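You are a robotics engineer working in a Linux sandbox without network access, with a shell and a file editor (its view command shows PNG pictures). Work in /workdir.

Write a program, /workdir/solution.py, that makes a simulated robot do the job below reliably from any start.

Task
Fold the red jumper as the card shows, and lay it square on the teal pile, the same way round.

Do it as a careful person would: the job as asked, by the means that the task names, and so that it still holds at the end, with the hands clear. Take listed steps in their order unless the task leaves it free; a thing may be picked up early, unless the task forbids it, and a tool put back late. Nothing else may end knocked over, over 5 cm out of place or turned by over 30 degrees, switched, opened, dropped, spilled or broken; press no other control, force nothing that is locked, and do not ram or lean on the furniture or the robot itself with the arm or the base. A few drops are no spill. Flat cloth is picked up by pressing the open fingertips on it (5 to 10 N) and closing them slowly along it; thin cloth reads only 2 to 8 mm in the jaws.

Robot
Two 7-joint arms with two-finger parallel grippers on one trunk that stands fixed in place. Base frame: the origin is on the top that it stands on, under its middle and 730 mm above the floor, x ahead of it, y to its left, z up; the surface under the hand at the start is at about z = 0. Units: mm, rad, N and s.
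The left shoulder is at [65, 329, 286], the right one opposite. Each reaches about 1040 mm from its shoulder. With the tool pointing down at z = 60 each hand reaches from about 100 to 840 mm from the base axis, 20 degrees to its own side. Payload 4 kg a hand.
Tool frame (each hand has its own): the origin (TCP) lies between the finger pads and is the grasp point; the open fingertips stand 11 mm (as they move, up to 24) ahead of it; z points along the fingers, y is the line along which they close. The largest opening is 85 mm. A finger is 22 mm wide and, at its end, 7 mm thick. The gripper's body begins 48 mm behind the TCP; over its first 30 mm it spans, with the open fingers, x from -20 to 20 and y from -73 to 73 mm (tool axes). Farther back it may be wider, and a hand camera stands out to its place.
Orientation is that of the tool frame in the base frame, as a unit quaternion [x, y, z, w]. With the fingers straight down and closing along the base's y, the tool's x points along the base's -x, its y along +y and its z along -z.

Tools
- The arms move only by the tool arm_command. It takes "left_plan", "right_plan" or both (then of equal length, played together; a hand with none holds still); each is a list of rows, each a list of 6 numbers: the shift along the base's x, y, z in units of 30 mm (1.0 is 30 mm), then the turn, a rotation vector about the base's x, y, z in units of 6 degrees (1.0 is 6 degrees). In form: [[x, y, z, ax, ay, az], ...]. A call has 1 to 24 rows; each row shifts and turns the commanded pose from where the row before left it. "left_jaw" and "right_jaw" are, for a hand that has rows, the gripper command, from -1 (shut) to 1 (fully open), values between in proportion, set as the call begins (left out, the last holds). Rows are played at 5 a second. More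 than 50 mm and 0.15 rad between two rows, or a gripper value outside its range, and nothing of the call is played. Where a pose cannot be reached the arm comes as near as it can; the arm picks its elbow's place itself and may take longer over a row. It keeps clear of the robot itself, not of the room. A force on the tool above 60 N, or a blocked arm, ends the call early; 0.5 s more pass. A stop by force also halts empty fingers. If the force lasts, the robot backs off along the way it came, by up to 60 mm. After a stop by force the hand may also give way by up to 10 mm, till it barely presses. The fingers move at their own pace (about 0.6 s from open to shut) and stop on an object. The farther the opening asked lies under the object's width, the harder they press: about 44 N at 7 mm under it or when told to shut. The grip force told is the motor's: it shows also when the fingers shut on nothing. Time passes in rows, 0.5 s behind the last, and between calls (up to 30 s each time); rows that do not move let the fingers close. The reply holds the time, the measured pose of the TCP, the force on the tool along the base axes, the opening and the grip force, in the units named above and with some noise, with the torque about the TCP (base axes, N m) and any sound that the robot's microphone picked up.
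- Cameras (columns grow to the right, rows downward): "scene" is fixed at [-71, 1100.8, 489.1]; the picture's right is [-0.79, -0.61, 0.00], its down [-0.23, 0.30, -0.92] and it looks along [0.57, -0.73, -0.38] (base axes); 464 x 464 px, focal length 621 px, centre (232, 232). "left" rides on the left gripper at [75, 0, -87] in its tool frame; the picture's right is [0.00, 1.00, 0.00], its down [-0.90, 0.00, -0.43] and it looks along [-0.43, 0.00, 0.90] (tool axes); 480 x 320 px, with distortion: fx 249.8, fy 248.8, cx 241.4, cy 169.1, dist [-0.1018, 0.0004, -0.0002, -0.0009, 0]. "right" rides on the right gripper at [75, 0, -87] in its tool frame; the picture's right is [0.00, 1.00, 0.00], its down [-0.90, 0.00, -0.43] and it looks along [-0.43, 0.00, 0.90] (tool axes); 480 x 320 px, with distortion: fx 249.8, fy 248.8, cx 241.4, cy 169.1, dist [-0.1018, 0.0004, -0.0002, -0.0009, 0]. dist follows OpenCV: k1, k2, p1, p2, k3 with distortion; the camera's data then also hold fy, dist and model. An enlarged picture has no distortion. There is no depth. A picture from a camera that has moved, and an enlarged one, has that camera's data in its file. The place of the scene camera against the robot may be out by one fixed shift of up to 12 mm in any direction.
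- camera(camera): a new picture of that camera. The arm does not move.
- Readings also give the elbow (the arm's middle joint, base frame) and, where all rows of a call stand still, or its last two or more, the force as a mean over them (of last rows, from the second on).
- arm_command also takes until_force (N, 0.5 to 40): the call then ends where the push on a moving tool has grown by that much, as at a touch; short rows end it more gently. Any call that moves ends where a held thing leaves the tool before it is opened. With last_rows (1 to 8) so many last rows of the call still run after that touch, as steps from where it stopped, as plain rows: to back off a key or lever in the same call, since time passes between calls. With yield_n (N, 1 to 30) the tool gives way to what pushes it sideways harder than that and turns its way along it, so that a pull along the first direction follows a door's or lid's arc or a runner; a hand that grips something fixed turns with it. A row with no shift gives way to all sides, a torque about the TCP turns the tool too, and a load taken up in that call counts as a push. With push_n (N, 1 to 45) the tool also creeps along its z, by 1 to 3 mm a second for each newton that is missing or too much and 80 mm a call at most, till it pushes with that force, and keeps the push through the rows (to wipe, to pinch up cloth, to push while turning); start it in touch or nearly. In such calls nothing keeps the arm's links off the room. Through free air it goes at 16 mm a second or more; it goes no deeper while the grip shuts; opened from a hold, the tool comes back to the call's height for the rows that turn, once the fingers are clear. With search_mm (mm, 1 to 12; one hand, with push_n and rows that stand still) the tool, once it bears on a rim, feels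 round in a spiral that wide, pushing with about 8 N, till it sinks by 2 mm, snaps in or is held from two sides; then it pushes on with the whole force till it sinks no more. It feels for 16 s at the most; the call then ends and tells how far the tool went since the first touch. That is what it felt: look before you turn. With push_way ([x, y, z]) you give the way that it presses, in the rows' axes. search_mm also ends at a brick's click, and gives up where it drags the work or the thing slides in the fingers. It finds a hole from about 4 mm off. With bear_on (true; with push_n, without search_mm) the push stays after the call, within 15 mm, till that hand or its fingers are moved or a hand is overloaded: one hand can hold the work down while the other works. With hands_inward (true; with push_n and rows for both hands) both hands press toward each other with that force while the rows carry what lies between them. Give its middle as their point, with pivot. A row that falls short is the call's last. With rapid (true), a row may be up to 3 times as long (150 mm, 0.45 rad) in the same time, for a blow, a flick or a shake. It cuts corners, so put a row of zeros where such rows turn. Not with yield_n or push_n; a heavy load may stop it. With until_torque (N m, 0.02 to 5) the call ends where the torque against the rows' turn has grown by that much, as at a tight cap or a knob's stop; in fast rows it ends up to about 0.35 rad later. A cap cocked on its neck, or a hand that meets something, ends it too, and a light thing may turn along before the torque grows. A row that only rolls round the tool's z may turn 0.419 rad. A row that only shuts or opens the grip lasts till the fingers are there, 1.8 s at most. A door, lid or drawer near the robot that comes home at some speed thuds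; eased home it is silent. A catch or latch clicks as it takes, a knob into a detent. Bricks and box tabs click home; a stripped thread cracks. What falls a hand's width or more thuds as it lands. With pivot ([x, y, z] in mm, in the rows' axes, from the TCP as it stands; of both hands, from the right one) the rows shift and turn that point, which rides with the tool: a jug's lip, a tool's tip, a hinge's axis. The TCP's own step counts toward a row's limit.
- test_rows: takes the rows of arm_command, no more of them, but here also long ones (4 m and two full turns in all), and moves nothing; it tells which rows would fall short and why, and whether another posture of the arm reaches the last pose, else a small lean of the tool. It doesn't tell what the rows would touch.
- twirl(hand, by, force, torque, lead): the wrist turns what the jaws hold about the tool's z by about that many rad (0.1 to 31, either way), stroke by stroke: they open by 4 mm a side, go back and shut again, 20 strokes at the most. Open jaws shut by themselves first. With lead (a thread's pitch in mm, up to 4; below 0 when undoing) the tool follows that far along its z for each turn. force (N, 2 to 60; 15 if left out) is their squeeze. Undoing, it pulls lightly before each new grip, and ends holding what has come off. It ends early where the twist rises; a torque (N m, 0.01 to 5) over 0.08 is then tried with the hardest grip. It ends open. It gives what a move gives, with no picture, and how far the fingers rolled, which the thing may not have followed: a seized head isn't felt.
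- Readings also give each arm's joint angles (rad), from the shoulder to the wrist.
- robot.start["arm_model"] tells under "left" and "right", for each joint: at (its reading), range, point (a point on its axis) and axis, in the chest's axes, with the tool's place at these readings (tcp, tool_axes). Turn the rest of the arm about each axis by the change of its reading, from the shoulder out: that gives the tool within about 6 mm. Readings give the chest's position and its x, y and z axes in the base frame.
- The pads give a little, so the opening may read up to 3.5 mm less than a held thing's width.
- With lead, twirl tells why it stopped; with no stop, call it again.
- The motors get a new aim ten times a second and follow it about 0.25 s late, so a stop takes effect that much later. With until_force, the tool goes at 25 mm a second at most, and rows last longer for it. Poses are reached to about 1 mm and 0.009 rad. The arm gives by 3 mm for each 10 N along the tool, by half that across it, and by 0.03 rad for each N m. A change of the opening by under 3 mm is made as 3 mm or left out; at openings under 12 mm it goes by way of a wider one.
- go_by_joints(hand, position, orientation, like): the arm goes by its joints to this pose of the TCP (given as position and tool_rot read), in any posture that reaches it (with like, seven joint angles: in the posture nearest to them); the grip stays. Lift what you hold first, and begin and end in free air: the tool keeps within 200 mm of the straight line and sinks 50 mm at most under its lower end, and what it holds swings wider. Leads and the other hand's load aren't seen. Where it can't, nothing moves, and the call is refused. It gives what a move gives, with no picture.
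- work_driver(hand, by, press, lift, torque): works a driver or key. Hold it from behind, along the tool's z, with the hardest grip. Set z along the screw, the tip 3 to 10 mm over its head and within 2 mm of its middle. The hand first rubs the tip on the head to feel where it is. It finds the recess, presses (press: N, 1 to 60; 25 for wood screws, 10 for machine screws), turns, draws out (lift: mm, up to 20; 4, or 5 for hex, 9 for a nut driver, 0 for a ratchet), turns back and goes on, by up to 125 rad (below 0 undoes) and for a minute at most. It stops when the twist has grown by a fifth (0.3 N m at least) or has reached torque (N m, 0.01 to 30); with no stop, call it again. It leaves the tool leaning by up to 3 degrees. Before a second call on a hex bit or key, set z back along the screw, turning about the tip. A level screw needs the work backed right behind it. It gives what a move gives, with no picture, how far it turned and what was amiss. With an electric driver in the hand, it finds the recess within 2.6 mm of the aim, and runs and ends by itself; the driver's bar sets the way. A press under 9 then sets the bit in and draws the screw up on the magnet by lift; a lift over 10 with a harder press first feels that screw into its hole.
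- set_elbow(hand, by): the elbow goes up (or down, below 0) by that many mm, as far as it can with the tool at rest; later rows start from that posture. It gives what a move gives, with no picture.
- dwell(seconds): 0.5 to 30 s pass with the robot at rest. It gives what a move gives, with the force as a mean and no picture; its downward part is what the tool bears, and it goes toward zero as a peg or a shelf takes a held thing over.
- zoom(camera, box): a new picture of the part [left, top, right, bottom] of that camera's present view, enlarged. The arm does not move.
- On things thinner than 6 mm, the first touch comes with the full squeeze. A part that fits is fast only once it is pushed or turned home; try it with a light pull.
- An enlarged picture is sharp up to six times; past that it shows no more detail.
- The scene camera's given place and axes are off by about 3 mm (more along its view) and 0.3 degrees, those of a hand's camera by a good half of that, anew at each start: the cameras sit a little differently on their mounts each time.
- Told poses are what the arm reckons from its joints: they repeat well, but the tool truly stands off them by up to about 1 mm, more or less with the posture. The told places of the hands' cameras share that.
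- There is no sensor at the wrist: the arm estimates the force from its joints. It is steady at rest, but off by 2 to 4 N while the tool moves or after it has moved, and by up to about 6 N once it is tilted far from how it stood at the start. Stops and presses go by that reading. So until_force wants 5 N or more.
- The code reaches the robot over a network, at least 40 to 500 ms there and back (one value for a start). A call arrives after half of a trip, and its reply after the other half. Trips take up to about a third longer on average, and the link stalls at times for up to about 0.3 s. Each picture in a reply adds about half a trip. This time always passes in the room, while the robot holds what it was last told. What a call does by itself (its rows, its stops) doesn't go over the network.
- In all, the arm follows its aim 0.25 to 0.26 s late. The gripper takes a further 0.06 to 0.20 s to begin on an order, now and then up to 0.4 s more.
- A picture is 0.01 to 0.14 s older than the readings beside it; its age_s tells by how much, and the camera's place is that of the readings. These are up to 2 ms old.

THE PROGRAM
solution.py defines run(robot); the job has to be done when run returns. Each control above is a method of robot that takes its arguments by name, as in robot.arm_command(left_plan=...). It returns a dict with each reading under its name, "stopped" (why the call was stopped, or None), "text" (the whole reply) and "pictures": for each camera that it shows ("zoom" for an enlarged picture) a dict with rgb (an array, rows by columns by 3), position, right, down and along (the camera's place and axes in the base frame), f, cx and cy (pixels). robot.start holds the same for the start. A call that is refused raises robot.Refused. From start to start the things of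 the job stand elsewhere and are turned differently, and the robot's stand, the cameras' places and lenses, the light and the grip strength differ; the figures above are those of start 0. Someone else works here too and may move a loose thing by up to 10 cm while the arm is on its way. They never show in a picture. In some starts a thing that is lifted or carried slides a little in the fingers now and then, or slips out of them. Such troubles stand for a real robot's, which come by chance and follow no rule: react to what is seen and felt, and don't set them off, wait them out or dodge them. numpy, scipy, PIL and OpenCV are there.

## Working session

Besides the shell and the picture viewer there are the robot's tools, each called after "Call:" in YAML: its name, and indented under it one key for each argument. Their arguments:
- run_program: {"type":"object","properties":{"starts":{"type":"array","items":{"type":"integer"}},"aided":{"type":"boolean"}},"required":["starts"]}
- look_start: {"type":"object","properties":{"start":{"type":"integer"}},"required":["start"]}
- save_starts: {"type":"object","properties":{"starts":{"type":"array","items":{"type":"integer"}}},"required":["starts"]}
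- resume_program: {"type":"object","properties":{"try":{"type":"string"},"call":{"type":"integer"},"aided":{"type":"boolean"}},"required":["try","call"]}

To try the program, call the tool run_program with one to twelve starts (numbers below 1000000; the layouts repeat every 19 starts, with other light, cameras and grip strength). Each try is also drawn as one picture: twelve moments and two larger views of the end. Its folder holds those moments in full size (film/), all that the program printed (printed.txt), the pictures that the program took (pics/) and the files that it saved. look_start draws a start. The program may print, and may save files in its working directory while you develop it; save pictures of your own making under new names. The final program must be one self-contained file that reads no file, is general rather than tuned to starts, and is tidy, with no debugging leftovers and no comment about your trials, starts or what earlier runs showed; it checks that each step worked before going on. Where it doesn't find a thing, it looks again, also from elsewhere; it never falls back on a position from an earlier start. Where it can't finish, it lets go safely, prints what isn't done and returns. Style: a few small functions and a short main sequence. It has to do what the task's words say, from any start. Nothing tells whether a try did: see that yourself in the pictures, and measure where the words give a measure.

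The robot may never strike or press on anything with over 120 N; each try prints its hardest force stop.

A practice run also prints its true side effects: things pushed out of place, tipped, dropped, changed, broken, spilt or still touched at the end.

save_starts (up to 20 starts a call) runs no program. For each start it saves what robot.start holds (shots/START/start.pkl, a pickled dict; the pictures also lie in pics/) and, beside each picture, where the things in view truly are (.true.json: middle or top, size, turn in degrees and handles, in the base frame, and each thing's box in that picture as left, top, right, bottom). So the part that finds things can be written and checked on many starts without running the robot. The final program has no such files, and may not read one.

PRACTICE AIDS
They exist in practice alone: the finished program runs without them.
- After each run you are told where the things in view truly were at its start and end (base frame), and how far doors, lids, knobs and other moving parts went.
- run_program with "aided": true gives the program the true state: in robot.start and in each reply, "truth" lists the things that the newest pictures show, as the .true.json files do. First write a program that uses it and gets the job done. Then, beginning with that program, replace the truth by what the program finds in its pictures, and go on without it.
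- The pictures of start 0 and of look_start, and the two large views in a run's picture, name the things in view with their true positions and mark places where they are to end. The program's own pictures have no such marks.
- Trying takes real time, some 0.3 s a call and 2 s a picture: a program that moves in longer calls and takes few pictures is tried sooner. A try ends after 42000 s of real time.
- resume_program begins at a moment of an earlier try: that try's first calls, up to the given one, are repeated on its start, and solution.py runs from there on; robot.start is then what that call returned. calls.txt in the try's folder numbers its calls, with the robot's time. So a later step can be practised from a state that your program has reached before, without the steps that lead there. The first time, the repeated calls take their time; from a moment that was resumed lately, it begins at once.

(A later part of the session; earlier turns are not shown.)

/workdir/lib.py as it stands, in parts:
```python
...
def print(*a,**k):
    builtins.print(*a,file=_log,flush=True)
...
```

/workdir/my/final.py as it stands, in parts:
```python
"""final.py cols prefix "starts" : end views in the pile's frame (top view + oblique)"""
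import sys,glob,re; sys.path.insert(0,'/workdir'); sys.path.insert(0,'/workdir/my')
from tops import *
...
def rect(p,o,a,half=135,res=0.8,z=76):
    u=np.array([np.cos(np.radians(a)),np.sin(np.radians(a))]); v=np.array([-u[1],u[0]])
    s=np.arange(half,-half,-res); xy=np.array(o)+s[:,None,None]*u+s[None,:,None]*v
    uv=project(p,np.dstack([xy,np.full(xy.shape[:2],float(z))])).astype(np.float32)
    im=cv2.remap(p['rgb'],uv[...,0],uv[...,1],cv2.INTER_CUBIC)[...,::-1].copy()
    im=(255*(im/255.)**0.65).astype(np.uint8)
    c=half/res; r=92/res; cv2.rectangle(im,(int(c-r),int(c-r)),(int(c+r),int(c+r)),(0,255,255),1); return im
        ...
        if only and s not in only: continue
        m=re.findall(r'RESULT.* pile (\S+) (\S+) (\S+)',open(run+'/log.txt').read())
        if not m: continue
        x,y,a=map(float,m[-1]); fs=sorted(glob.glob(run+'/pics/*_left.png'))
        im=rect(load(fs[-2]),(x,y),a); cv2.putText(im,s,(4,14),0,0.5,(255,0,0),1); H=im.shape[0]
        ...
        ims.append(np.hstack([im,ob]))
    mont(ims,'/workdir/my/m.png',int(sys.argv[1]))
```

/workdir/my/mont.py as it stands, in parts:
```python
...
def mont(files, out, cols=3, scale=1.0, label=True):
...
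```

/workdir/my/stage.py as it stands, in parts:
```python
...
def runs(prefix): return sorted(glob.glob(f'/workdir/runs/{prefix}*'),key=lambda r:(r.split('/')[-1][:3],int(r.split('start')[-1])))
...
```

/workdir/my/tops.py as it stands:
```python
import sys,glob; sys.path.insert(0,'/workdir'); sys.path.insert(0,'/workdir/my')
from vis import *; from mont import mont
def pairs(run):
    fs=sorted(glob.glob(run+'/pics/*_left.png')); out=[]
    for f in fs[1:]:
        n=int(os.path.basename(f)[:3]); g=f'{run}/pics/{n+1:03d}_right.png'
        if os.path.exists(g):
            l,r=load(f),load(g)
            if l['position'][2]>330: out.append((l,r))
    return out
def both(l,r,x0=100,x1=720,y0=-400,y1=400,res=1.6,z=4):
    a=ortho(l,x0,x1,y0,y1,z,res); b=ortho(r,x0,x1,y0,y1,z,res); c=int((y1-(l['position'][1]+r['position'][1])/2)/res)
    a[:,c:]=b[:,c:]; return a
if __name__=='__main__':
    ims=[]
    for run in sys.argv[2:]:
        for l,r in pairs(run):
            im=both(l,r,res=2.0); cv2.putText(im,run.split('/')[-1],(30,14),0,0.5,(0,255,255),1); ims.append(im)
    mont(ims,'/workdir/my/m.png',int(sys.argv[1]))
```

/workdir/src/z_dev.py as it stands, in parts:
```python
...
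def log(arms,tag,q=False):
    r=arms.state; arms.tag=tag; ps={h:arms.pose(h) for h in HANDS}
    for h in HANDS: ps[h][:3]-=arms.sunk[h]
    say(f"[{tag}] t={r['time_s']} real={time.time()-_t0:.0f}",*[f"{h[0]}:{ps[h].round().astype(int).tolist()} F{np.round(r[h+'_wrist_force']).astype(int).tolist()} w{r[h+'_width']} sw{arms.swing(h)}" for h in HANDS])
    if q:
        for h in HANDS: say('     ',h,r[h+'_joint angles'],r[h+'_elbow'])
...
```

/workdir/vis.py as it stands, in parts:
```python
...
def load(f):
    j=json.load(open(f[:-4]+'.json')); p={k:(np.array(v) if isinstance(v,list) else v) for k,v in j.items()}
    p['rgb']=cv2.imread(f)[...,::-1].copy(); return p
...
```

Call:
run_program:
  starts: [503,522,495,527,496,515,500,518,504,513,502,524]
  aided: true

```text
start 503: the program ran to its end; ended at 398 s after 217 calls; force stops 0; side effects: none; picture: runs/029_start503/film.png
truly, at the start (base frame, mm): red jumper middle [459.0, 272.0, 24.0], its own corners (two of the hem, then the upper outer ends) [[469.0, 369.0, 5.0], [550.0, 189.0, 3.0], [485.0, 230.0, 9.0], [404.0, 265.0, 3.0]], the middle of its top edge [523.0, 298.0, 1.0], 20% lying open; folded teal jumper middle [330.0, 678.0, 38.0], turned -81.0 degrees; folded teal jumper middle [332.0, 694.0, 13.0], turned -84.0 degrees; folding card middle [610.0, 702.0, 133.0], turned -90.0 degrees
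truly, at the end (base frame, mm): red jumper middle [320.0, 667.0, 66.0], its own corners (two of the hem, then the upper outer ends) [[323.0, 648.0, 77.0], [311.0, 670.0, 64.0], [393.0, 657.0, 60.0], [361.0, 713.0, 63.0]], the middle of its top edge [424.0, 684.0, 57.0], 21% lying open; folded teal jumper middle [330.0, 678.0, 38.0], turned -81.0 degrees; folded teal jumper middle [332.0, 694.0, 13.0], turned -84.0 degrees; folding card middle [610.0, 702.0, 133.0], turned -90.0 degrees

start 522: the program ran to its end; ended at 414 s after 225 calls; force stops 0; side effects: none; picture: runs/029_start522/film.png
truly, at the start (base frame, mm): red jumper middle [459.0, 272.0, 24.0], its own corners (two of the hem, then the upper outer ends) [[469.0, 369.0, 5.0], [550.0, 189.0, 3.0], [485.0, 230.0, 9.0], [404.0, 265.0, 3.0]], the middle of its top edge [523.0, 298.0, 1.0], 20% lying open; folded teal jumper middle [330.0, 678.0, 38.0], turned -81.0 degrees; folded teal jumper middle [332.0, 694.0, 13.0], turned -84.0 degrees; folding card middle [610.0, 702.0, 133.0], turned -90.0 degrees
truly, at the end (base frame, mm): red jumper middle [294.0, 654.0, 68.0], its own corners (two of the hem, then the upper outer ends) [[284.0, 626.0, 80.0], [264.0, 647.0, 71.0], [369.0, 638.0, 65.0], [355.0, 736.0, 52.0]], the middle of its top edge [405.0, 675.0, 59.0], 21% lying open; folded teal jumper middle [330.0, 678.0, 38.0], turned -81.0 degrees; folded teal jumper middle [332.0, 694.0, 13.0], turned -84.0 degrees; folding card middle [610.0, 702.0, 133.0], turned -90.0 degrees

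start 495: the program ran to its end; ended at 418 s after 201 calls; force stops 0; side effects: none; picture: runs/029_start495/film.png
truly, at the start (base frame, mm): red jumper middle [493.0, 283.0, 24.0], its own corners (two of the hem, then the upper outer ends) [[519.0, 377.0, 5.0], [569.0, 186.0, 3.0], [512.0, 237.0, 9.0], [439.0, 285.0, 3.0]], the middle of its top edge [561.0, 298.0, 1.0], 20% lying open; folded teal jumper middle [336.0, 649.0, 38.0], turned -54.0 degrees; folded teal jumper middle [338.0, 664.0, 13.0], turned -56.0 degrees; folding card middle [610.0, 670.0, 133.0], turned -90.0 degrees
truly, at the end (base frame, mm): red jumper middle [319.0, 635.0, 66.0], its own corners (two of the hem, then the upper outer ends) [[296.0, 593.0, 75.0], [303.0, 635.0, 75.0], [376.0, 653.0, 59.0], [335.0, 693.0, 64.0]], the middle of its top edge [407.0, 688.0, 63.0], 21% lying open; folded teal jumper middle [336.0, 649.0, 38.0], turned -54.0 degrees; folded teal jumper middle [338.0, 664.0, 13.0], turned -56.0 degrees; folding card middle [610.0, 670.0, 133.0], turned -90.0 degrees

start 527: the program ran to its end; ended at 444 s after 229 calls; force stops 0; side effects: none; picture: runs/029_start527/film.png
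truly, at the start (base frame, mm): red jumper middle [441.0, 191.0, 24.0], its own corners (two of the hem, then the upper outer ends) [[473.0, 283.0, 5.0], [511.0, 89.0, 3.0], [457.0, 144.0, 9.0], [387.0, 196.0, 3.0]], the middle of its top edge [510.0, 201.0, 1.0], 20% lying open; folding card middle [561.0, 670.0, 133.0], turned -88.0 degrees; folded teal jumper middle [278.0, 641.0, 38.0], turned -123.0 degrees; folded teal jumper middle [285.0, 643.0, 13.0], turned -125.0 degrees
truly, at the end (base frame, mm): red jumper middle [243.0, 660.0, 67.0], its own corners (two of the hem, then the upper outer ends) [[188.0, 653.0, 73.0], [226.0, 674.0, 64.0], [285.0, 609.0, 62.0], [310.0, 669.0, 60.0]], the middle of its top edge [347.0, 597.0, 53.0], 22% lying open; folded teal jumper middle [278.0, 641.0, 38.0], turned -123.0 degrees; folded teal jumper middle [285.0, 643.0, 13.0], turned -125.0 degrees; folding card middle [561.0, 670.0, 133.0], turned -88.0 degrees

start 496: the program ran to its end; ended at 366 s after 191 calls; force stops 0; side effects: none; picture: runs/029_start496/film.png
truly, at the start (base frame, mm): red jumper middle [384.0, -31.0, 24.0], its own corners (two of the hem, then the upper outer ends) [[404.0, 64.0, 5.0], [466.0, -124.0, 3.0], [405.0, -76.0, 9.0], [329.0, -33.0, 3.0]], the middle of its top edge [451.0, -12.0, 1.0], 20% lying open; folding card middle [554.0, 309.0, 133.0], turned -90.0 degrees
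truly, at the end (base frame, mm): red jumper middle [245.0, 434.0, 67.0], its own corners (two of the hem, then the upper outer ends) [[210.0, 438.0, 75.0], [239.0, 433.0, 62.0], [304.0, 370.0, 59.0], [306.0, 462.0, 62.0]], the middle of its top edge [352.0, 398.0, 53.0], 21% lying open; folded teal jumper middle [273.0, 418.0, 38.0], turned -115.0 degrees; folded teal jumper middle [277.0, 421.0, 13.0], turned -118.0 degrees; folding card middle [554.0, 309.0, 133.0], turned -90.0 degrees

start 515: the program ran to its end; ended at 395 s after 190 calls; force stops 0; side effects: none; picture: runs/029_start515/film.png
truly, at the start (base frame, mm): red jumper middle [384.0, -31.0, 24.0], its own corners (two of the hem, then the upper outer ends) [[404.0, 64.0, 5.0], [466.0, -124.0, 3.0], [405.0, -76.0, 9.0], [329.0, -33.0, 3.0]], the middle of its top edge [451.0, -12.0, 1.0], 20% lying open; folding card middle [554.0, 309.0, 133.0], turned -90.0 degrees; crank wheel middle [530.0, 135.0, 654.0], turned -90.0 degrees; folded teal jumper middle [273.0, 418.0, 38.0], turned -115.0 degrees; folded teal jumper middle [277.0, 422.0, 13.0], turned -118.0 degrees
truly, at the end (base frame, mm): red jumper middle [248.0, 435.0, 66.0], its own corners (two of the hem, then the upper outer ends) [[266.0, 390.0, 59.0], [226.0, 435.0, 68.0], [293.0, 384.0, 56.0], [320.0, 471.0, 63.0]], the middle of its top edge [349.0, 395.0, 54.0], 22% lying open; folded teal jumper middle [273.0, 418.0, 38.0], turned -115.0 degrees; folded teal jumper middle [277.0, 421.0, 13.0], turned -118.0 degrees; folding card middle [554.0, 309.0, 133.0], turned -90.0 degrees

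start 500: the program ran to its end; ended at 329 s after 161 calls; force stops 0; side effects: none; picture: runs/029_start500/film.png
truly, at the start (base frame, mm): red jumper middle [479.0, -91.0, 24.0], its own corners (two of the hem, then the upper outer ends) [[520.0, -2.0, 5.0], [540.0, -199.0, 3.0], [491.0, -139.0, 9.0], [426.0, -80.0, 3.0]], the middle of its top edge [549.0, -87.0, 1.0], 20% lying open; folded teal jumper middle [331.0, 268.0, 38.0], turned -66.0 degrees; folded teal jumper middle [331.0, 287.0, 13.0], turned -69.0 degrees; folding card middle [614.0, 325.0, 133.0], turned -89.0 degrees
truly, at the end (base frame, mm): red jumper middle [305.0, 261.0, 66.0], its own corners (two of the hem, then the upper outer ends) [[292.0, 239.0, 74.0], [306.0, 271.0, 63.0], [380.0, 240.0, 62.0], [327.0, 323.0, 66.0]], the middle of its top edge [403.0, 311.0, 53.0], 23% lying open; folded teal jumper middle [331.0, 268.0, 38.0], turned -66.0 degrees; folded teal jumper middle [331.0, 287.0, 13.0], turned -69.0 degrees; folding card middle [614.0, 325.0, 133.0], turned -89.0 degrees

start 518: the program ran to its end; ended at 438 s after 192 calls; force stops 0; side effects: none; picture: runs/029_start518/film.png
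truly, at the start (base frame, mm): red jumper middle [423.0, -104.0, 24.0], its own corners (two of the hem, then the upper outer ends) [[455.0, -12.0, 5.0], [494.0, -206.0, 3.0], [439.0, -151.0, 9.0], [369.0, -99.0, 3.0]], the middle of its top edge [492.0, -93.0, 1.0], 20% lying open; folding card middle [557.0, 318.0, 133.0], turned -89.0 degrees; folded teal jumper middle [288.0, 343.0, 38.0], turned -71.0 degrees
truly, at the end (base frame, mm): red jumper middle [247.0, 343.0, 71.0], its own corners (two of the hem, then the upper outer ends) [[255.0, 288.0, 78.0], [244.0, 329.0, 81.0], [324.0, 315.0, 52.0], [298.0, 383.0, 64.0]], the middle of its top edge [353.0, 370.0, 57.0], 19% lying open; folded teal jumper middle [289.0, 343.0, 38.0], turned -71.0 degrees; folded teal jumper middle [289.0, 363.0, 13.0], turned -74.0 degrees; folding card middle [557.0, 318.0, 133.0], turned -89.0 degrees

start 504: the program ran to its end; ended at 622 s after 263 calls; force stops 0; side effects: none; picture: runs/029_start504/film.png
truly, at the start (base frame, mm): red jumper middle [417.0, 257.0, 24.0], its own corners (two of the hem, then the upper outer ends) [[463.0, 343.0, 5.0], [471.0, 146.0, 3.0], [426.0, 208.0, 9.0], [365.0, 270.0, 3.0]], the middle of its top edge [487.0, 257.0, 1.0], 20% lying open
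truly, at the end (base frame, mm): red jumper middle [201.0, 657.0, 65.0], its own corners (two of the hem, then the upper outer ends) [[157.0, 674.0, 72.0], [183.0, 673.0, 61.0], [232.0, 590.0, 62.0], [265.0, 662.0, 58.0]], the middle of its top edge [303.0, 595.0, 53.0], 24% lying open; folded teal jumper middle [229.0, 645.0, 38.0], turned -122.0 degrees; folded teal jumper middle [236.0, 647.0, 13.0], turned -125.0 degrees; folding card middle [510.0, 670.0, 133.0], turned -90.0 degrees

start 513: the program ran to its end; ended at 384 s after 190 calls; force stops 0; side effects: none; picture: runs/029_start513/film.png
truly, at the start (base frame, mm): red jumper middle [374.0, 121.0, 24.0], its own corners (two of the hem, then the upper outer ends) [[390.0, 217.0, 5.0], [460.0, 32.0, 3.0], [397.0, 78.0, 9.0], [319.0, 117.0, 3.0]], the middle of its top edge [440.0, 143.0, 1.0], 20% lying open
truly, at the end (base frame, mm): red jumper middle [272.0, 619.0, 67.0], its own corners (two of the hem, then the upper outer ends) [[256.0, 577.0, 76.0], [247.0, 582.0, 72.0], [326.0, 605.0, 57.0], [294.0, 689.0, 56.0]], the middle of its top edge [378.0, 656.0, 44.0], 21% lying open; folded teal jumper middle [288.0, 612.0, 38.0], turned -74.0 degrees; folded teal jumper middle [289.0, 633.0, 13.0], turned -77.0 degrees; folding card middle [558.0, 605.0, 133.0], turned -88.0 degrees

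start 502: the program ran to its end; ended at 425 s after 203 calls; force stops 0; side effects: none; picture: runs/029_start502/film.png
truly, at the start (base frame, mm): red jumper middle [486.0, -28.0, 24.0], its own corners (two of the hem, then the upper outer ends) [[475.0, 70.0, 5.0], [593.0, -89.0, 3.0], [520.0, -63.0, 9.0], [434.0, -46.0, 3.0]], the middle of its top edge [544.0, 12.0, 1.0], 20% lying open; folding card middle [613.0, 417.0, 133.0], turned -90.0 degrees; folded teal jumper middle [334.0, 461.0, 38.0], turned -109.0 degrees; folded teal jumper middle [339.0, 465.0, 13.0], turned -112.0 degrees
truly, at the end (base frame, mm): red jumper middle [304.0, 471.0, 66.0], its own corners (two of the hem, then the upper outer ends) [[251.0, 453.0, 60.0], [299.0, 546.0, 60.0], [336.0, 403.0, 64.0], [370.0, 485.0, 59.0]], the middle of its top edge [412.0, 428.0, 53.0], 23% lying open; folded teal jumper middle [335.0, 461.0, 38.0], turned -109.0 degrees; folded teal jumper middle [339.0, 465.0, 13.0], turned -112.0 degrees; folding card middle [613.0, 417.0, 133.0], turned -90.0 degrees

start 524: the program ran to its end; ended at 141 s after 84 calls; force stops 0; side effects: none; picture: runs/029_start524/film.png
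truly, at the start (base frame, mm): red jumper middle [429.0, -15.0, 24.0], its own corners (two of the hem, then the upper outer ends) [[421.0, 83.0, 5.0], [534.0, -79.0, 3.0], [462.0, -51.0, 9.0], [377.0, -32.0, 3.0]], the middle of its top edge [488.0, 23.0, 1.0], 20% lying open; folding card middle [607.0, 362.0, 133.0], turned -89.0 degrees; folded teal jumper middle [336.0, 388.0, 38.0], turned -93.0 degrees; folded teal jumper middle [344.0, 396.0, 13.0], turned -95.0 degrees
truly, at the end (base frame, mm): red jumper middle [262.0, 9.0, 14.0], its own corners (two of the hem, then the upper outer ends) [[368.0, 237.0, 17.0], [143.0, -250.0, 12.0], [175.0, -35.0, 1.0], [388.0, 43.0, 1.0]], the middle of its top edge [284.0, -35.0, 2.0], 39% lying open; folded teal jumper middle [336.0, 388.0, 38.0], turned -93.0 degrees; folded teal jumper middle [344.0, 396.0, 13.0], turned -95.0 degrees; folding card middle [607.0, 362.0, 133.0], turned -89.0 degrees
The jumper is not folded onto the pile: the step 'spread' did not work
```

```bash
cd /workdir; for s in 503 522 495 527 496 515 500 518 504 513 502 524; do echo "== $s L$((s%19)) $(grep -o '^\[up [^]]*' runs/029_start$s/log.txt | tr '\n' ' ')"; grep -E "fault|RESULT|band|TROUBLE|REFUSED|Trouble:" runs/029_start$s/log.txt | grep -v "held thing" | grep -v "fault -" | sed 's/ pile .*//' | cut -c1-150; done
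```

```text
== 503 L9 [up 2.6 4.3 
RESULT u -81 67 v -80 67 box [ -93.4 -101.1] [93.5 70.8] neck [ 71.9 -10.1] z71.0 top 98.0 cz 69.0
RESULT u -71 87 v -90 70 box [ -80.4 -102. ] [104.3  76.1] neck [ 95.6 -13.7] z56.0 top 94.0 cz 67.0
    band 18 8
RESULT u -73 87 v -91 69 box [-80.7 -99.4] [102.3  73.9] neck [ 95.6 -13.7] z57.0 top 91.0 cz 66.0
== 522 L9 [up 1.4 1.4 [up 1.4 1.9 [up 1.4 3.1 
RESULT u -99 52 v -86 70 box [-101.9  -99.9] [73.8 74.7] neck [ 57.9 -20.9] z58.0 top 107.0 cz 71.0
RESULT u -98 66 v -90 71 box [-101.9 -101.9] [74.8 74.5] neck [ 67.7 -22.5] z59.0 top 107.0 cz 71.0
    band -6 6
RESULT u -95 72 v -92 71 box [ -98.  -102.5] [81.1 74.8] neck [ 73.1 -20.3] z60.0 top 105.0 cz 70.0
    band 1 5
RESULT u -95 72 v -92 71 box [ -98.  -102.5] [81.1 74.8] neck [ 74.1 -20.5] z59.0 top 105.0 cz 70.0
    band 1 4
RESULT u -96 74 v -93 71 box [ -99.4 -100.2] [82.7 75.4] neck [ 75.1 -20.6] z59.0 top 94.0 cz 68.0
== 495 L1 [up -0.2 3.1 
RESULT u -87 69 v -73 80 box [-92.8 -85.4] [78.3 92.2] neck [ 38.3 -12.7] z81.0 top 100.0 cz 70.0
RESULT u -84 71 v -78 84 box [-89.2 -86.2] [83.5 93.4] neck [ 71.5 -10.1] z65.0 top 96.0 cz 69.0
    band -3 5
RESULT u -79 75 v -79 80 box [-83.2 -87. ] [90.7 94.2] neck [ 76.5 -10.1] z63.0 top 96.0 cz 68.0
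    band 4 6
RESULT u -83 75 v -79 84 box [-85.2 -85.4] [90.3 92.6] neck [77.1 -9.3] z63.0 top 89.0 cz 66.0
== 527 L14 [up -0.7 2.5 [up -0.7 2.4 [up -0.7 2.8 
RESULT u -117 47 v -81 61 box [-117.6  -87.2] [50.9 76.8] neck [ 40.9 -15.9] z76.0 top 98.0 cz 68.0
RESULT u -106 68 v -85 67 box [-106.6  -89. ] [73.9 78. ] neck [76.3 -6.4] z53.0 top 98.0 cz 69.0
    band -7 -1
RESULT u -100 77 v -84 67 box [-101.1  -90.4] [81.  78.9] neck [84.7 -4.7] z53.0 top 98.0 cz 69.0
    band 4 0
RESULT u -100 77 v -84 68 box [-100.7  -89.4] [81.  78.9] neck [84.7 -4.7] z53.0 top 98.0 cz 69.0
    band 4 0
RESULT u -101 77 v -84 67 box [-101.8  -86.6] [82.1 76.2] neck [85.5 -4.2] z53.0 top 97.0 cz 67.0
== 496 L2 [up 0.8 1.5 [up 0.8 3.1 
RESULT u -100 58 v -80 76 box [-104.9  -90.2] [63.2 81.3] neck [56.  13.7] z56.0 top 99.0 cz 70.0
RESULT u -96 62 v -82 76 box [-101.1  -91.2] [71.9 80.2] neck [65.3 12.5] z56.0 top 96.0 cz 69.0
    band -13 8
RESULT u -88 76 v -83 78 box [-91.8 -92.5] [84.4 83.6] neck [82.3 11.4] z53.0 top 97.0 cz 69.0
    band 5 4
RESULT u -91 76 v -81 77 box [-93.8 -87.2] [83.5 82.4] neck [81.5 13.3] z53.0 top 90.0 cz 67.0
== 515 L2 [up 0.6 1.6 [up 0.6 0.4 [up 0.6 1.1 [up 0.6 1.8 
RESULT u -101 65 v -83 87 box [-101.8  -87.5] [65.9 92.7] neck [54.6 13.3] z55.0 top 99.0 cz 69.0
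RESULT u -92 68 v -82 84 box [-93.9 -88.3] [76.  89.7] neck [70.   6.1] z56.0 top 104.0 cz 69.0
    band -2 6
RESULT u -90 74 v -82 83 box [-92.9 -88.5] [80.4 90.6] neck [76.7  5.8] z55.0 top 102.0 cz 68.0
    band 1 4
RESULT u -89 76 v -82 83 box [-92.1 -88.5] [80.4 91.4] neck [77.6  6.2] z54.0 top 102.0 cz 68.0
    band 2 4
RESULT u -91 76 v -82 80 box [-93.1 -88.5] [81.3 86.1] neck [78.5  6.7] z54.0 top 96.0 cz 66.0
== 500 L6 [up 1.9 6.6 
    fold_side right fault 9.0 30:84/-84 55:98/-95 100:287/-257 160:100/-271 220:89/-108 280:78/-99 340:77/-89 ends -8 358
RESULT u -99 59 v -81 80 box [-103.9  -96. ] [62.2 87.2] neck [54.2 -5.6] z60.0 top 96.0 cz 69.0
RESULT u -85 77 v -81 87 box [-89.1 -95.3] [83.5 94.3] neck [82.4  3.8] z53.0 top 94.0 cz 68.0
    band 2 1
RESULT u -83 80 v -81 87 box [-87.  -95.1] [86.1 94.3] neck [86.   4.4] z53.0 top 94.0 cz 68.0
    band 5 2
RESULT u -86 79 v -82 85 box [-88.4 -94.3] [85.3 90.9] neck [84.7  3.9] z53.0 top 89.0 cz 66.0
== 518 L5 [up -0.8 3.1 
RESULT u -98 47 v -68 76 box [-111.   -79.8] [53.6 81.9] neck [44.1  3.5] z73.0 top 108.0 cz 74.0
RESULT u -94 55 v -71 80 box [-106.5  -80.5] [61.3 83.4] neck [58.7  2.7] z53.0 top 106.0 cz 73.0
    band -15 -1
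RESULT u -91 64 v -72 79 box [-99.5 -80.6] [71.4 84.5] neck [66.5  1. ] z57.0 top 109.0 cz 74.0
    band -5 -4
RESULT u -89 66 v -71 79 box [-97.7 -81.9] [75.6 85.1] neck [71.3  2.5] z57.0 top 109.0 cz 74.0
    band -1 -4
RESULT u -93 69 v -72 79 box [-99.5 -78.1] [76.3 83.6] neck [72.6  3.1] z57.0 top 102.0 cz 71.0
== 504 L10 [up 2.2 2.7 
   TROUBLE arm_command stopped in row 4 (right hand): the arm was blocked (upper arm on something outside); the commanded pose is now the measured one
   TROUBLE arm_command stopped in row 2 (right hand): the arm was blocked (upper arm on something outside); the commanded pose is now the measured one
<run_path>.Trouble: a move ended 81 mm short (stopped in row 2 (right hand): the arm was blocked (upper arm on something outside); the commanded pose 
RESULT u -101 65 v -86 79 box [-106.4  -97.5] [69.7 83.7] neck [67.4 -2.3] z56.0 top 95.0 cz 67.0
RESULT u -100 66 v -89 79 box [-106.   -96.8] [73.9 84.3] neck [69.5 -5.8] z56.0 top 94.0 cz 67.0
    band -15 3
RESULT u -91 81 v -94 77 box [ -96.5 -100.1] [86.6 84.3] neck [86.1 -6.1] z53.0 top 95.0 cz 67.0
    band 5 2
RESULT u -92 81 v -94 78 box [ -96.5 -100.4] [86.6 84.7] neck [85.6 -5.3] z53.0 top 91.0 cz 65.0
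== 513 L0 [up 1.7 1.8 [up 1.7 1.0 [up 1.7 2.2 [up 1.7 2.5 
RESULT u -89 77 v -70 83 box [-90.6 -73.6] [79.1 95.6] neck [68.4  6.8] z62.0 top 99.0 cz 69.0
RESULT u -66 90 v -71 92 box [-66.1 -73.1] [ 97.8 103.3] neck [100.2  12.3] z42.0 top 107.0 cz 70.0
    band 26 -1
RESULT u -71 91 v -71 95 box [-71.9 -71.7] [ 97.1 103. ] neck [99.1 15.7] z44.0 top 99.0 cz 67.0
== 502 L8 [up 1.1 1.2 [up 1.1 0.8 [up 1.1 0.6 [up 1.1 1.7 
<run_path>.Trouble: the jumper slipped out of the fingers
    spread fault 118.0 160:140/-93 220:-36/-135 280:-45/-160 340:-55/-181 ends 118 446
    fold_side right fault 9.0 30:91/-82 55:95/-86 100:208/-208 160:97/-257 220:94/-102 280:84/-101 340:82/-76 ends -6 358
RESULT u -101 64 v -82 81 box [-102.2  -96.8] [64.6 89.7] neck [60.8 -7.3] z55.0 top 98.0 cz 69.0
RESULT u -101 64 v -82 83 box [-102.   -96.8] [65.1 89.7] neck [61.4 -6.1] z55.0 top 97.0 cz 69.0
    band -23 -2
RESULT u -88 83 v -89 84 box [-88.3 -98.5] [87.2 93.7] neck [87.1 -6.7] z53.0 top 95.0 cz 68.0
    band 5 1
RESULT u -91 81 v -90 82 box [-90.9 -96.6] [85.9 91.8] neck [85.8 -9.2] z53.0 top 89.0 cz 66.0
== 524 L11 
<run_path>.Trouble: the jumper slipped out of the fingers
    spread fault 135.0 160:137/-164 220:167/65 280:157/63 340:121/69 ends 112 434
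<run_path>.Trouble: the cuffs were not found
    spread fault 135.0 160:137/-164 220:167/65 280:157/63 340:121/69 ends 112 434
<run_path>.Trouble: the cuffs were not found
    spread fault 137.0 160:138/-163 220:168/65 280:158/64 340:122/71 ends 112 436
    points = repeat(arms, line, None, spread, spread_fault) + line.origin
<run_path>.Trouble: the step 'spread' did not work
```

```bash
cd /workdir && cat > my/ends2.py <<'EOF'
"""ends2.py prefix [cols] : placed / combed / final views in the pile's frame, one column a start"""
import sys,glob,re; sys.path.insert(0,'/workdir'); sys.path.insert(0,'/workdir/my')
from tops import *
from stage import runs
from final import rect
cols=[]
for run in runs(sys.argv[1]):
    s=run.split('start')[-1]
    m=re.findall(r'RESULT.* pile (\S+) (\S+) (\S+)',open(run+'/log.txt').read())
    if not m: continue
    x,y,a=map(float,m[-1]); fs=sorted(glob.glob(run+'/pics/*_left.png'))[-len(m)-1:-1]
    col=[]
    for f in (fs[0],fs[min(1,len(fs)-1)],fs[-1]):
        im=rect(load(f),(x,y),a,z=62,half=128,res=float(os.environ.get('RES',0.9))); cv2.putText(im,s,(4,14),0,0.5,(255,0,0),1); col.append(im)
    cols.append(np.vstack(col))
mont(cols,'/workdir/my/m.png',int(sys.argv[2]) if len(sys.argv)>2 else 6)
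EOF
python3 my/ends2.py 029
```

```text
(no output)
```

View /workdir/my/m.png

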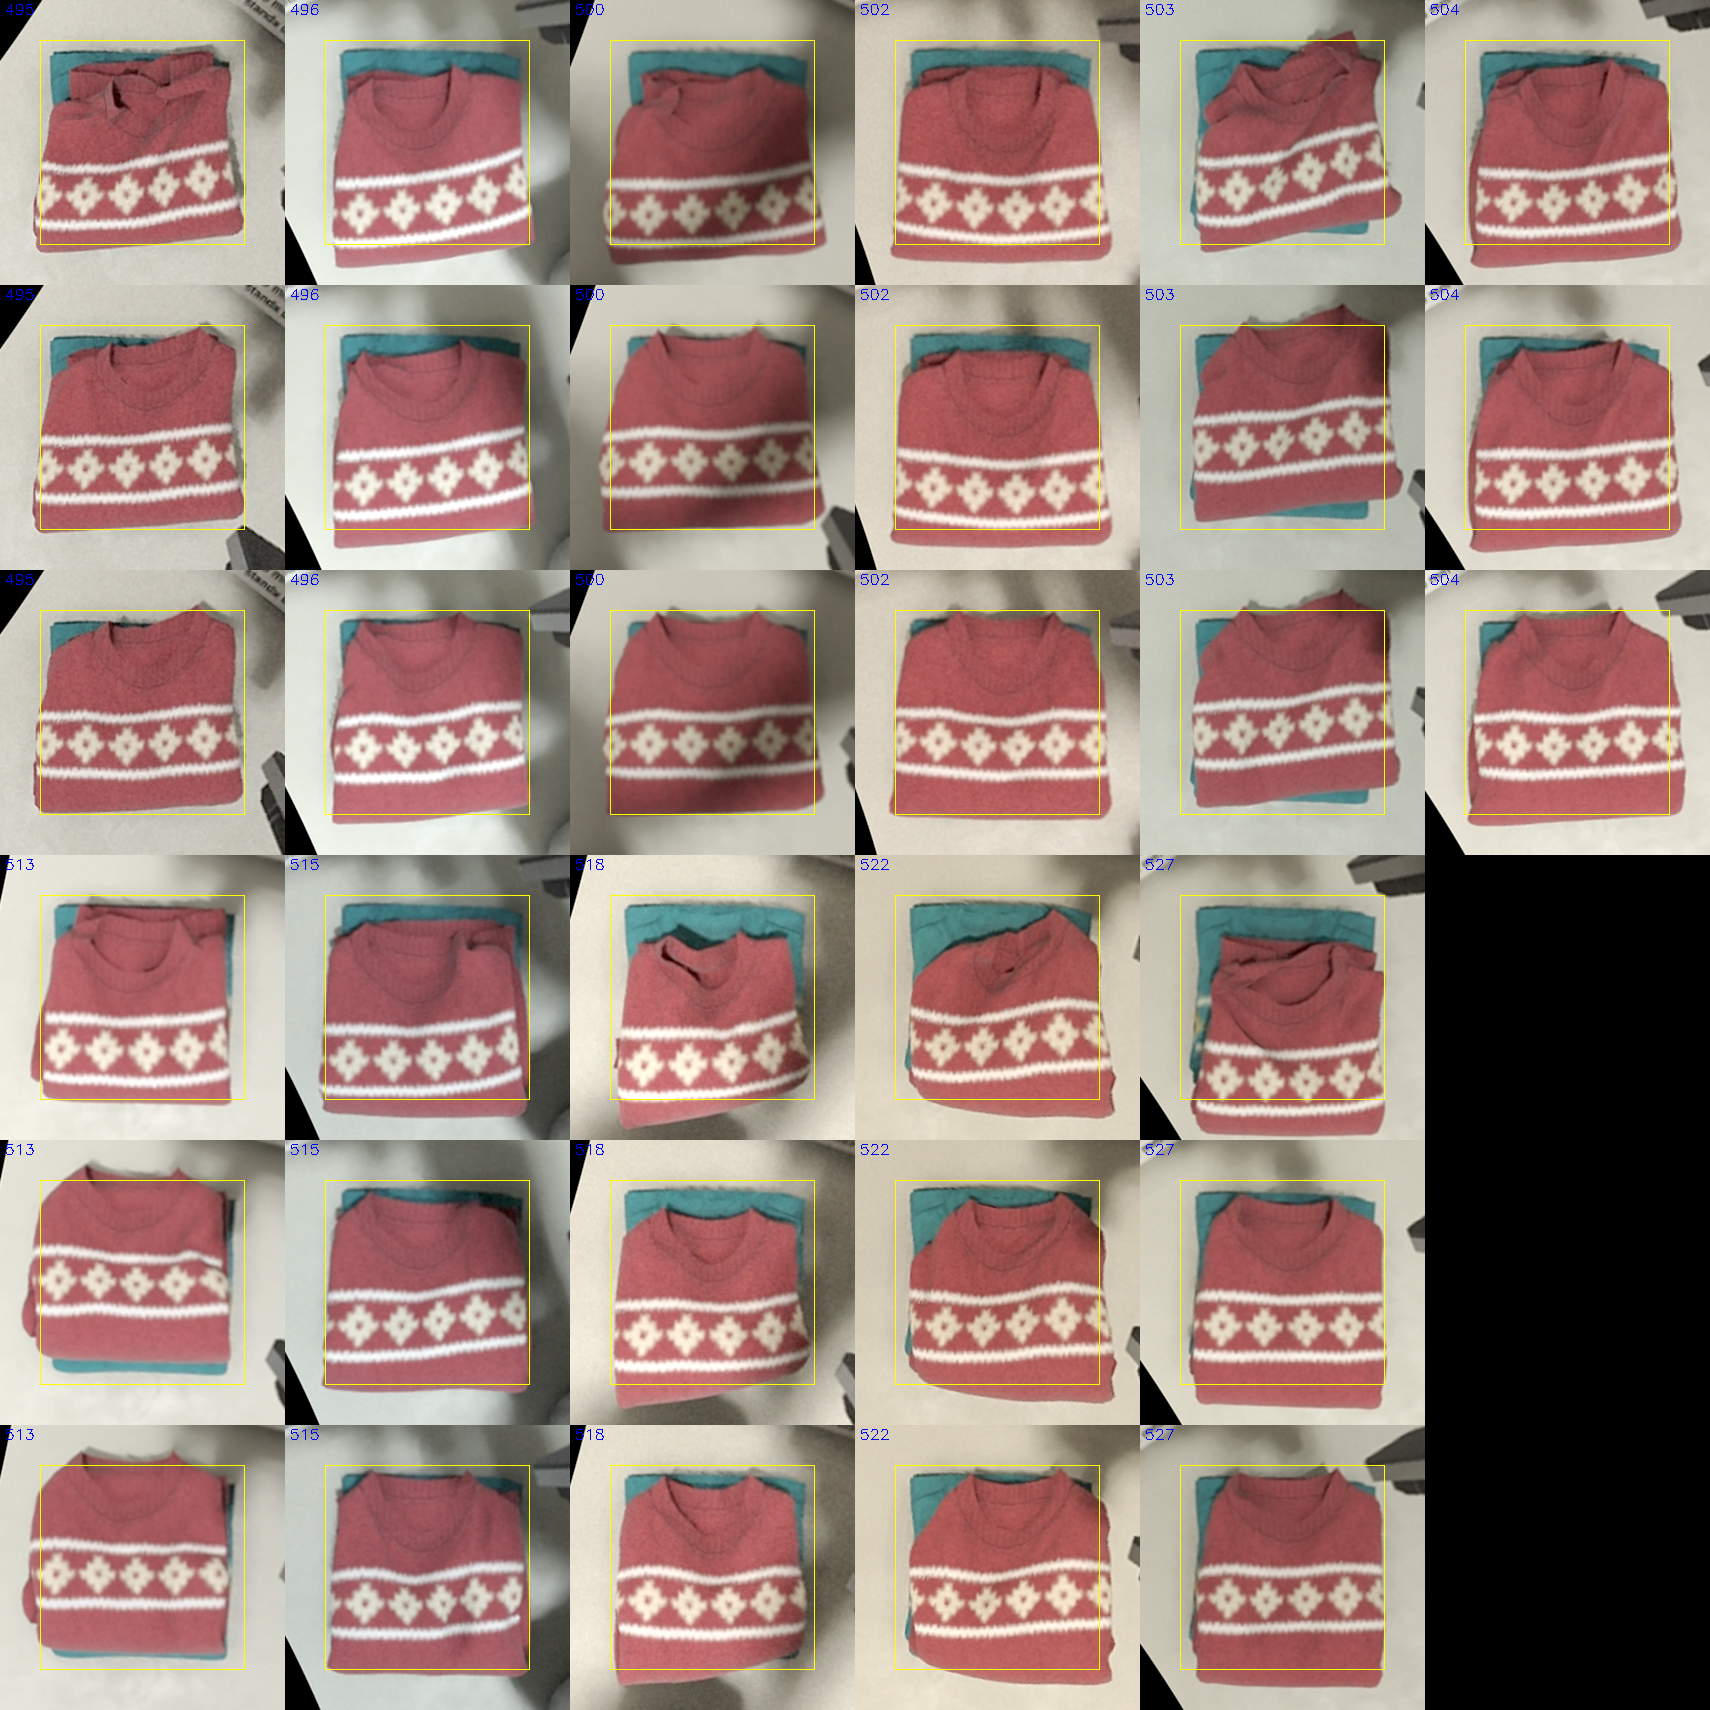

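```bash
cd /workdir; python3 - <<'EOF'
import pickle,json,glob
f=sorted(glob.glob('/workdir/shots/9/pics/*scene.true.json'))[0]
for t in json.load(open(f)):
    if 'jumper' in t['name']: print(t)
EOF
for s in 503 522 495 527 513 504 518 502; do echo == $s; grep -E "fold_hem fault|corners" runs/029_start$s/log.txt | sed -n '1p;$p' | cut -c1-150; awk '/fold_hem fault/{f=1} /\[end\]/{f=0} f' runs/029_start$s/log.txt | grep -E "^\[(shut|lifted|over|placed)" | sed 's/t=[0-9.]* real=[0-9]* //' | cut -c1-160; grep RESULT runs/029_start$s/log.txt | tail -1 | sed 's/.* pile/pile/'; done; ls runs/029_start503/pics | tail -30 | tr '\n' ' '
```

```text
== 503
    truth centre=[460, 272, 23] own_corners=[[471, 373, 8], [551, 186, 5], [484, 230, 9], [404, 265, 3]] neck=[525, 297, 1] top_z=86 0.19
    corners [[-81.0, 73.0], [-62.0, -106.0], [91.0, -95.0], [64.0, 64.0]]
[shut] l:[363, 196, 170, 90, 0, 0] F[1, 0, -1] w40.0 sw0 r:[360, -28, 4, 92, 8, 1] F[2, -1, 11] w22.9 sw4
[shut] l:[353, 100, 5, 92, 8, 0] F[2, 2, 11] w3.7 sw-2 r:[356, -30, 17, 92, 6, 20] F[2, -1, -1] w7.8 sw14
[lifted] l:[431, 105, 238, 92, 1, -11] F[0, -1, -2] w3.3 sw9 r:[436, -28, 237, 92, 2, 10] F[2, 0, 0] w7.8 sw20
[over] l:[211, 729, 220, 98, 2, -12] F[0, -2, -1] w3.3 sw-5 r:[231, 599, 213, 98, 0, 47] F[4, 0, -1] w7.0 sw34
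[placed] l:[341, 748, 69, 98, -40, -16] F[2, -2, -1] w3.3 sw-12 r:[349, 617, 73, 72, -2, 61] F[4, 1, 1] w7.0 sw53
pile 327.0 683.0 9
== 522
    truth centre=[460, 272, 23] own_corners=[[475, 373, 7], [548, 187, 7], [484, 230, 9], [404, 265, 3]] neck=[525, 297, 1] top_z=87 0.19
    corners [[-78.0, 71.0], [-98.0, -102.0], [62.0, -95.0], [69.0, 40.0]]
[shut] l:[367, 227, 170, 90, 0, 0] F[-1, 1, 2] w40.0 sw-1 r:[342, 4, 7, 90, 8, 0] F[2, -3, 12] w12.2 sw1
[shut] l:[340, 131, 4, 91, 8, -1] F[0, -1, 14] w3.2 sw-2 r:[338, 2, 18, 91, 6, 20] F[0, 0, 1] w7.9 sw11
[lifted] l:[417, 134, 236, 90, 0, -11] F[0, 0, 2] w2.9 sw8 r:[418, 1, 237, 90, 0, 10] F[-1, -1, -1] w7.9 sw16
[over] l:[212, 729, 220, 99, 2, -12] F[0, 0, 1] w2.2 sw-5 r:[233, 599, 212, 98, 0, 47] F[0, -1, 0] w7.6 sw29
[placed] l:[339, 749, 70, 98, -39, -15] F[1, 0, 3] w2.2 sw-15 r:[348, 617, 75, 72, -2, 61] F[-1, 0, 2] w7.6 sw46
pile 328.0 683.0 9
== 495
    truth centre=[495, 283, 23] own_corners=[[525, 379, 7], [569, 187, 9], [511, 237, 9], [439, 285, 3]] neck=[562, 297, 1] top_z=86 0.19
    corners [[-90.0, 90.0], [-82.0, -83.0], [85.0, -69.0], [65.0, 70.0]]
[shut] l:[363, 184, 170, 90, 0, 0] F[2, 1, 0] w40.3 sw0 r:[343, -42, 4, 92, 7, 0] F[2, -2, 9] w33.6 sw1
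[shut] l:[338, 86, 6, 92, 8, 0] F[2, 0, 14] w5.3 sw-2 r:[340, -43, 17, 93, 6, 20] F[2, -1, -1] w7.6 sw13
[lifted] l:[416, 91, 235, 91, 0, -11] F[1, 1, 1] w3.6 sw10 r:[420, -41, 237, 92, 0, 10] F[2, -1, -1] w7.6 sw17
[over] l:[216, 635, 223, 127, 7, -10] F[1, -1, 1] w3.6 sw-4 r:[296, 529, 219, 125, 3, 37] F[2, 0, 0] w7.3 sw33
[placed] l:[322, 715, 70, 127, -26, -33] F[2, 0, 3] w3.6 sw-13 r:[397, 605, 75, 102, 7, 57] F[-1, -2, 3] w7.3 sw39
pile 340.0 649.0 37
== 527
    truth centre=[443, 191, 23] own_corners=[[481, 285, 5], [512, 92, 10], [457, 144, 9], [387, 196, 3]] neck=[511, 200, 1] top_z=87 0.19
    corners [[-100.0, -85.0], [69.0, -87.0], [91.0, 38.0], [-95.0, 69.0]]
[shut] l:[315, 199, 170, 90, 0, 0] F[-1, 0, 1] w40.9 sw0 r:[329, -26, 6, 91, 8, 1] F[4, 0, 12] w8.7 sw1
[shut] l:[325, 101, 4, 91, 7, 0] F[0, 2, 14] w2.5 sw-3 r:[326, -29, 17, 91, 6, 20] F[0, -1, 1] w6.7 sw11
[lifted] l:[403, 104, 236, 91, 4, -11] F[0, 3, 2] w2.5 sw7 r:[406, -27, 238, 91, 5, 10] F[1, 1, -2] w6.7 sw15
[over] l:[221, 757, 222, 58, -6, -10] F[-1, 1, 3] w2.5 sw-4 r:[150, 646, 214, 62, -17, 59] F[1, -3, 0] w6.4 sw45
[placed] l:[331, 687, 67, 56, -35, 16] F[-1, 3, 3] w2.5 sw-12 r:[255, 580, 72, 50, -20, 50] F[1, -1, 0] w6.4 sw48
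pile 277.0 646.0 -32
== 513
    truth centre=[375, 121, 23] own_corners=[[398, 220, 5], [459, 30, 6], [397, 77, 9], [319, 117, 3]] neck=[442, 141, 1] top_z=87 0.19
    corners [[-68.0, 89.0], [-74.0, -71.0], [80.0, -75.0], [101.0, 61.0]]
[shut] l:[297, 31, 3, 90, 7, 0] F[0, 1, 9] w37.2 sw-3 r:[316, -192, 170, 90, 0, 0] F[-2, 1, -1] w39.9 sw1
[shut] l:[294, 32, 17, 90, 6, -19] F[-1, 0, 2] w7.6 sw10 r:[297, -95, 7, 90, 7, 1] F[-2, 0, 17] w7.6 sw1
[lifted] l:[374, 33, 237, 90, 0, -12] F[-2, 0, 1] w7.6 sw10 r:[374, -98, 237, 90, -1, 9] F[-2, 2, -1] w6.8 sw11
[over] l:[166, 644, 215, 106, 3, -11] F[-2, 0, 2] w7.6 sw-7 r:[202, 517, 209, 106, -6, 32] F[-2, 1, 0] w6.8 sw34
[placed] l:[287, 678, 70, 106, -40, -24] F[-2, -1, 5] w7.2 sw-20 r:[313, 549, 73, 86, -15, 46] F[-5, 0, 1] w6.8 sw47
pile 287.0 614.0 16
== 504
    truth centre=[419, 257, 23] own_corners=[[473, 343, 6], [476, 145, 10], [426, 208, 9], [365, 271, 3]] neck=[488, 256, 2] top_z=87 0.19
    corners [[-90.0, -103.0], [64.0, -92.0], [64.0, 63.0], [-98.0, 86.0]]
[shut] l:[289, 46, 5, 93, 7, 0] F[-4, 0, 18] w6.0 sw-5 r:[267, -177, 169, 90, 0, 0] F[0, 0, 3] w40.5 sw1
[shut] l:[289, 47, 17, 93, 7, -19] F[0, -1, 0] w5.6 sw9 r:[297, -81, 6, 93, 8, 1] F[-1, 0, 22] w7.6 sw-18
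[lifted] l:[367, 53, 236, 94, 6, -12] F[-1, 0, -2] w5.6 sw7 r:[373, -80, 237, 92, 7, 9] F[0, 0, 1] w6.9 sw-10
[over] l:[174, 753, 220, 59, -6, -11] F[0, 0, 0] w5.2 sw-12 r:[104, 643, 215, 63, -26, 59] F[-1, 0, 2] w6.4 sw-11
[placed] l:[285, 687, 68, 54, -15, 17] F[-3, -2, 0] w5.2 sw-15 r:[211, 576, 71, 52, -24, 46] F[-2, 0, 2] w6.4 sw-13
pile 233.0 644.0 -31
== 518
    truth centre=[425, -105, 23] own_corners=[[461, -12, 8], [493, -205, 10], [439, -151, 9], [369, -99, 3]] neck=[493, -94, 2] top_z=85 0.19
    corners [[-95.0, 84.0], [-65.0, -78.0], [63.0, -72.0], [64.0, 74.0]]
[shut] l:[303, -51, 6, 91, 7, -1] F[1, 1, 10] w7.2 sw-5 r:[312, -274, 170, 90, 0, 0] F[0, 1, 1] w40.3 sw1
[shut] l:[300, -47, 17, 91, 7, -25] F[0, 2, -3] w6.4 sw13 r:[305, -177, 3, 91, 7, 0] F[-1, 0, 9] w5.2 sw-3
[lifted] l:[382, -46, 236, 91, 1, -12] F[-1, 2, -2] w6.4 sw8 r:[383, -178, 238, 91, 1, 10] F[0, 0, -2] w4.3 sw10
[over] l:[163, 367, 218, 108, -5, -11] F[-1, 1, 0] w6.4 sw15 r:[206, 242, 218, 109, -3, 10] F[-1, 0, 1] w4.1 sw30
[placed] l:[282, 409, 70, 112, -31, -28] F[0, 1, 0] w6.4 sw-20 r:[325, 284, 69, 104, -34, 9] F[0, -1, 2] w4.1 sw50
pile 285.0 343.0 19
== 502
    truth centre=[488, -28, 23] own_corners=[[483, 73, 7], [598, -88, 4], [520, -64, 9], [434, -46, 3]] neck=[545, 10, 2] top_z=87 0.19
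    corners [[-89.0, -97.0], [64.0, -84.0], [65.0, 79.0], [-88.0, 93.0]]
[shut] l:[296, 9, 6, 92, 8, -1] F[2, 2, 14] w7.2 sw-5 r:[367, -213, 171, 90, 0, 0] F[0, 0, 1] w40.4 sw1
[shut] l:[292, 13, 17, 92, 7, -19] F[1, 1, -1] w6.4 sw9 r:[297, -116, 8, 92, 7, 1] F[-5, 1, 22] w7.2 sw-1
[lifted] l:[372, 16, 236, 91, 0, -12] F[0, 2, -2] w6.4 sw8 r:[377, -117, 236, 92, -1, 9] F[-1, 0, 1] w6.8 sw9
[over] l:[253, 560, 215, 71, -4, -12] F[0, 2, -2] w6.4 sw-2 r:[209, 436, 213, 72, -5, 19] F[-1, 1, 0] w6.8 sw27
[placed] l:[372, 519, 68, 70, -37, 4] F[0, 0, 0] w6.4 sw-6 r:[325, 395, 72, 68, -35, 30] F[-1, 2, 2] w6.4 sw45
pile 334.0 465.0 -19
161_right.json 161_right.png 189_left.json 189_left.png 190_right.json 190_right.png 204_left.json 204_left.png 205_right.json 205_right.png 207_scene.json 207_scene.png 209_left.json 209_left.png 224_left.json 224_left.png 230_scene.json 230_scene.png 232_scene.json 232_scene.png 237_left.json 237_left.png 242_left.json 242_left.png 250_left.json 250_left.png 252_left.json 252_left.png 253_scene.json 253_scene.png Traceback (most recent call last):
  File "<stdin>", line 4, in <module>
TypeError: string indices must be integers, not 'str'
```

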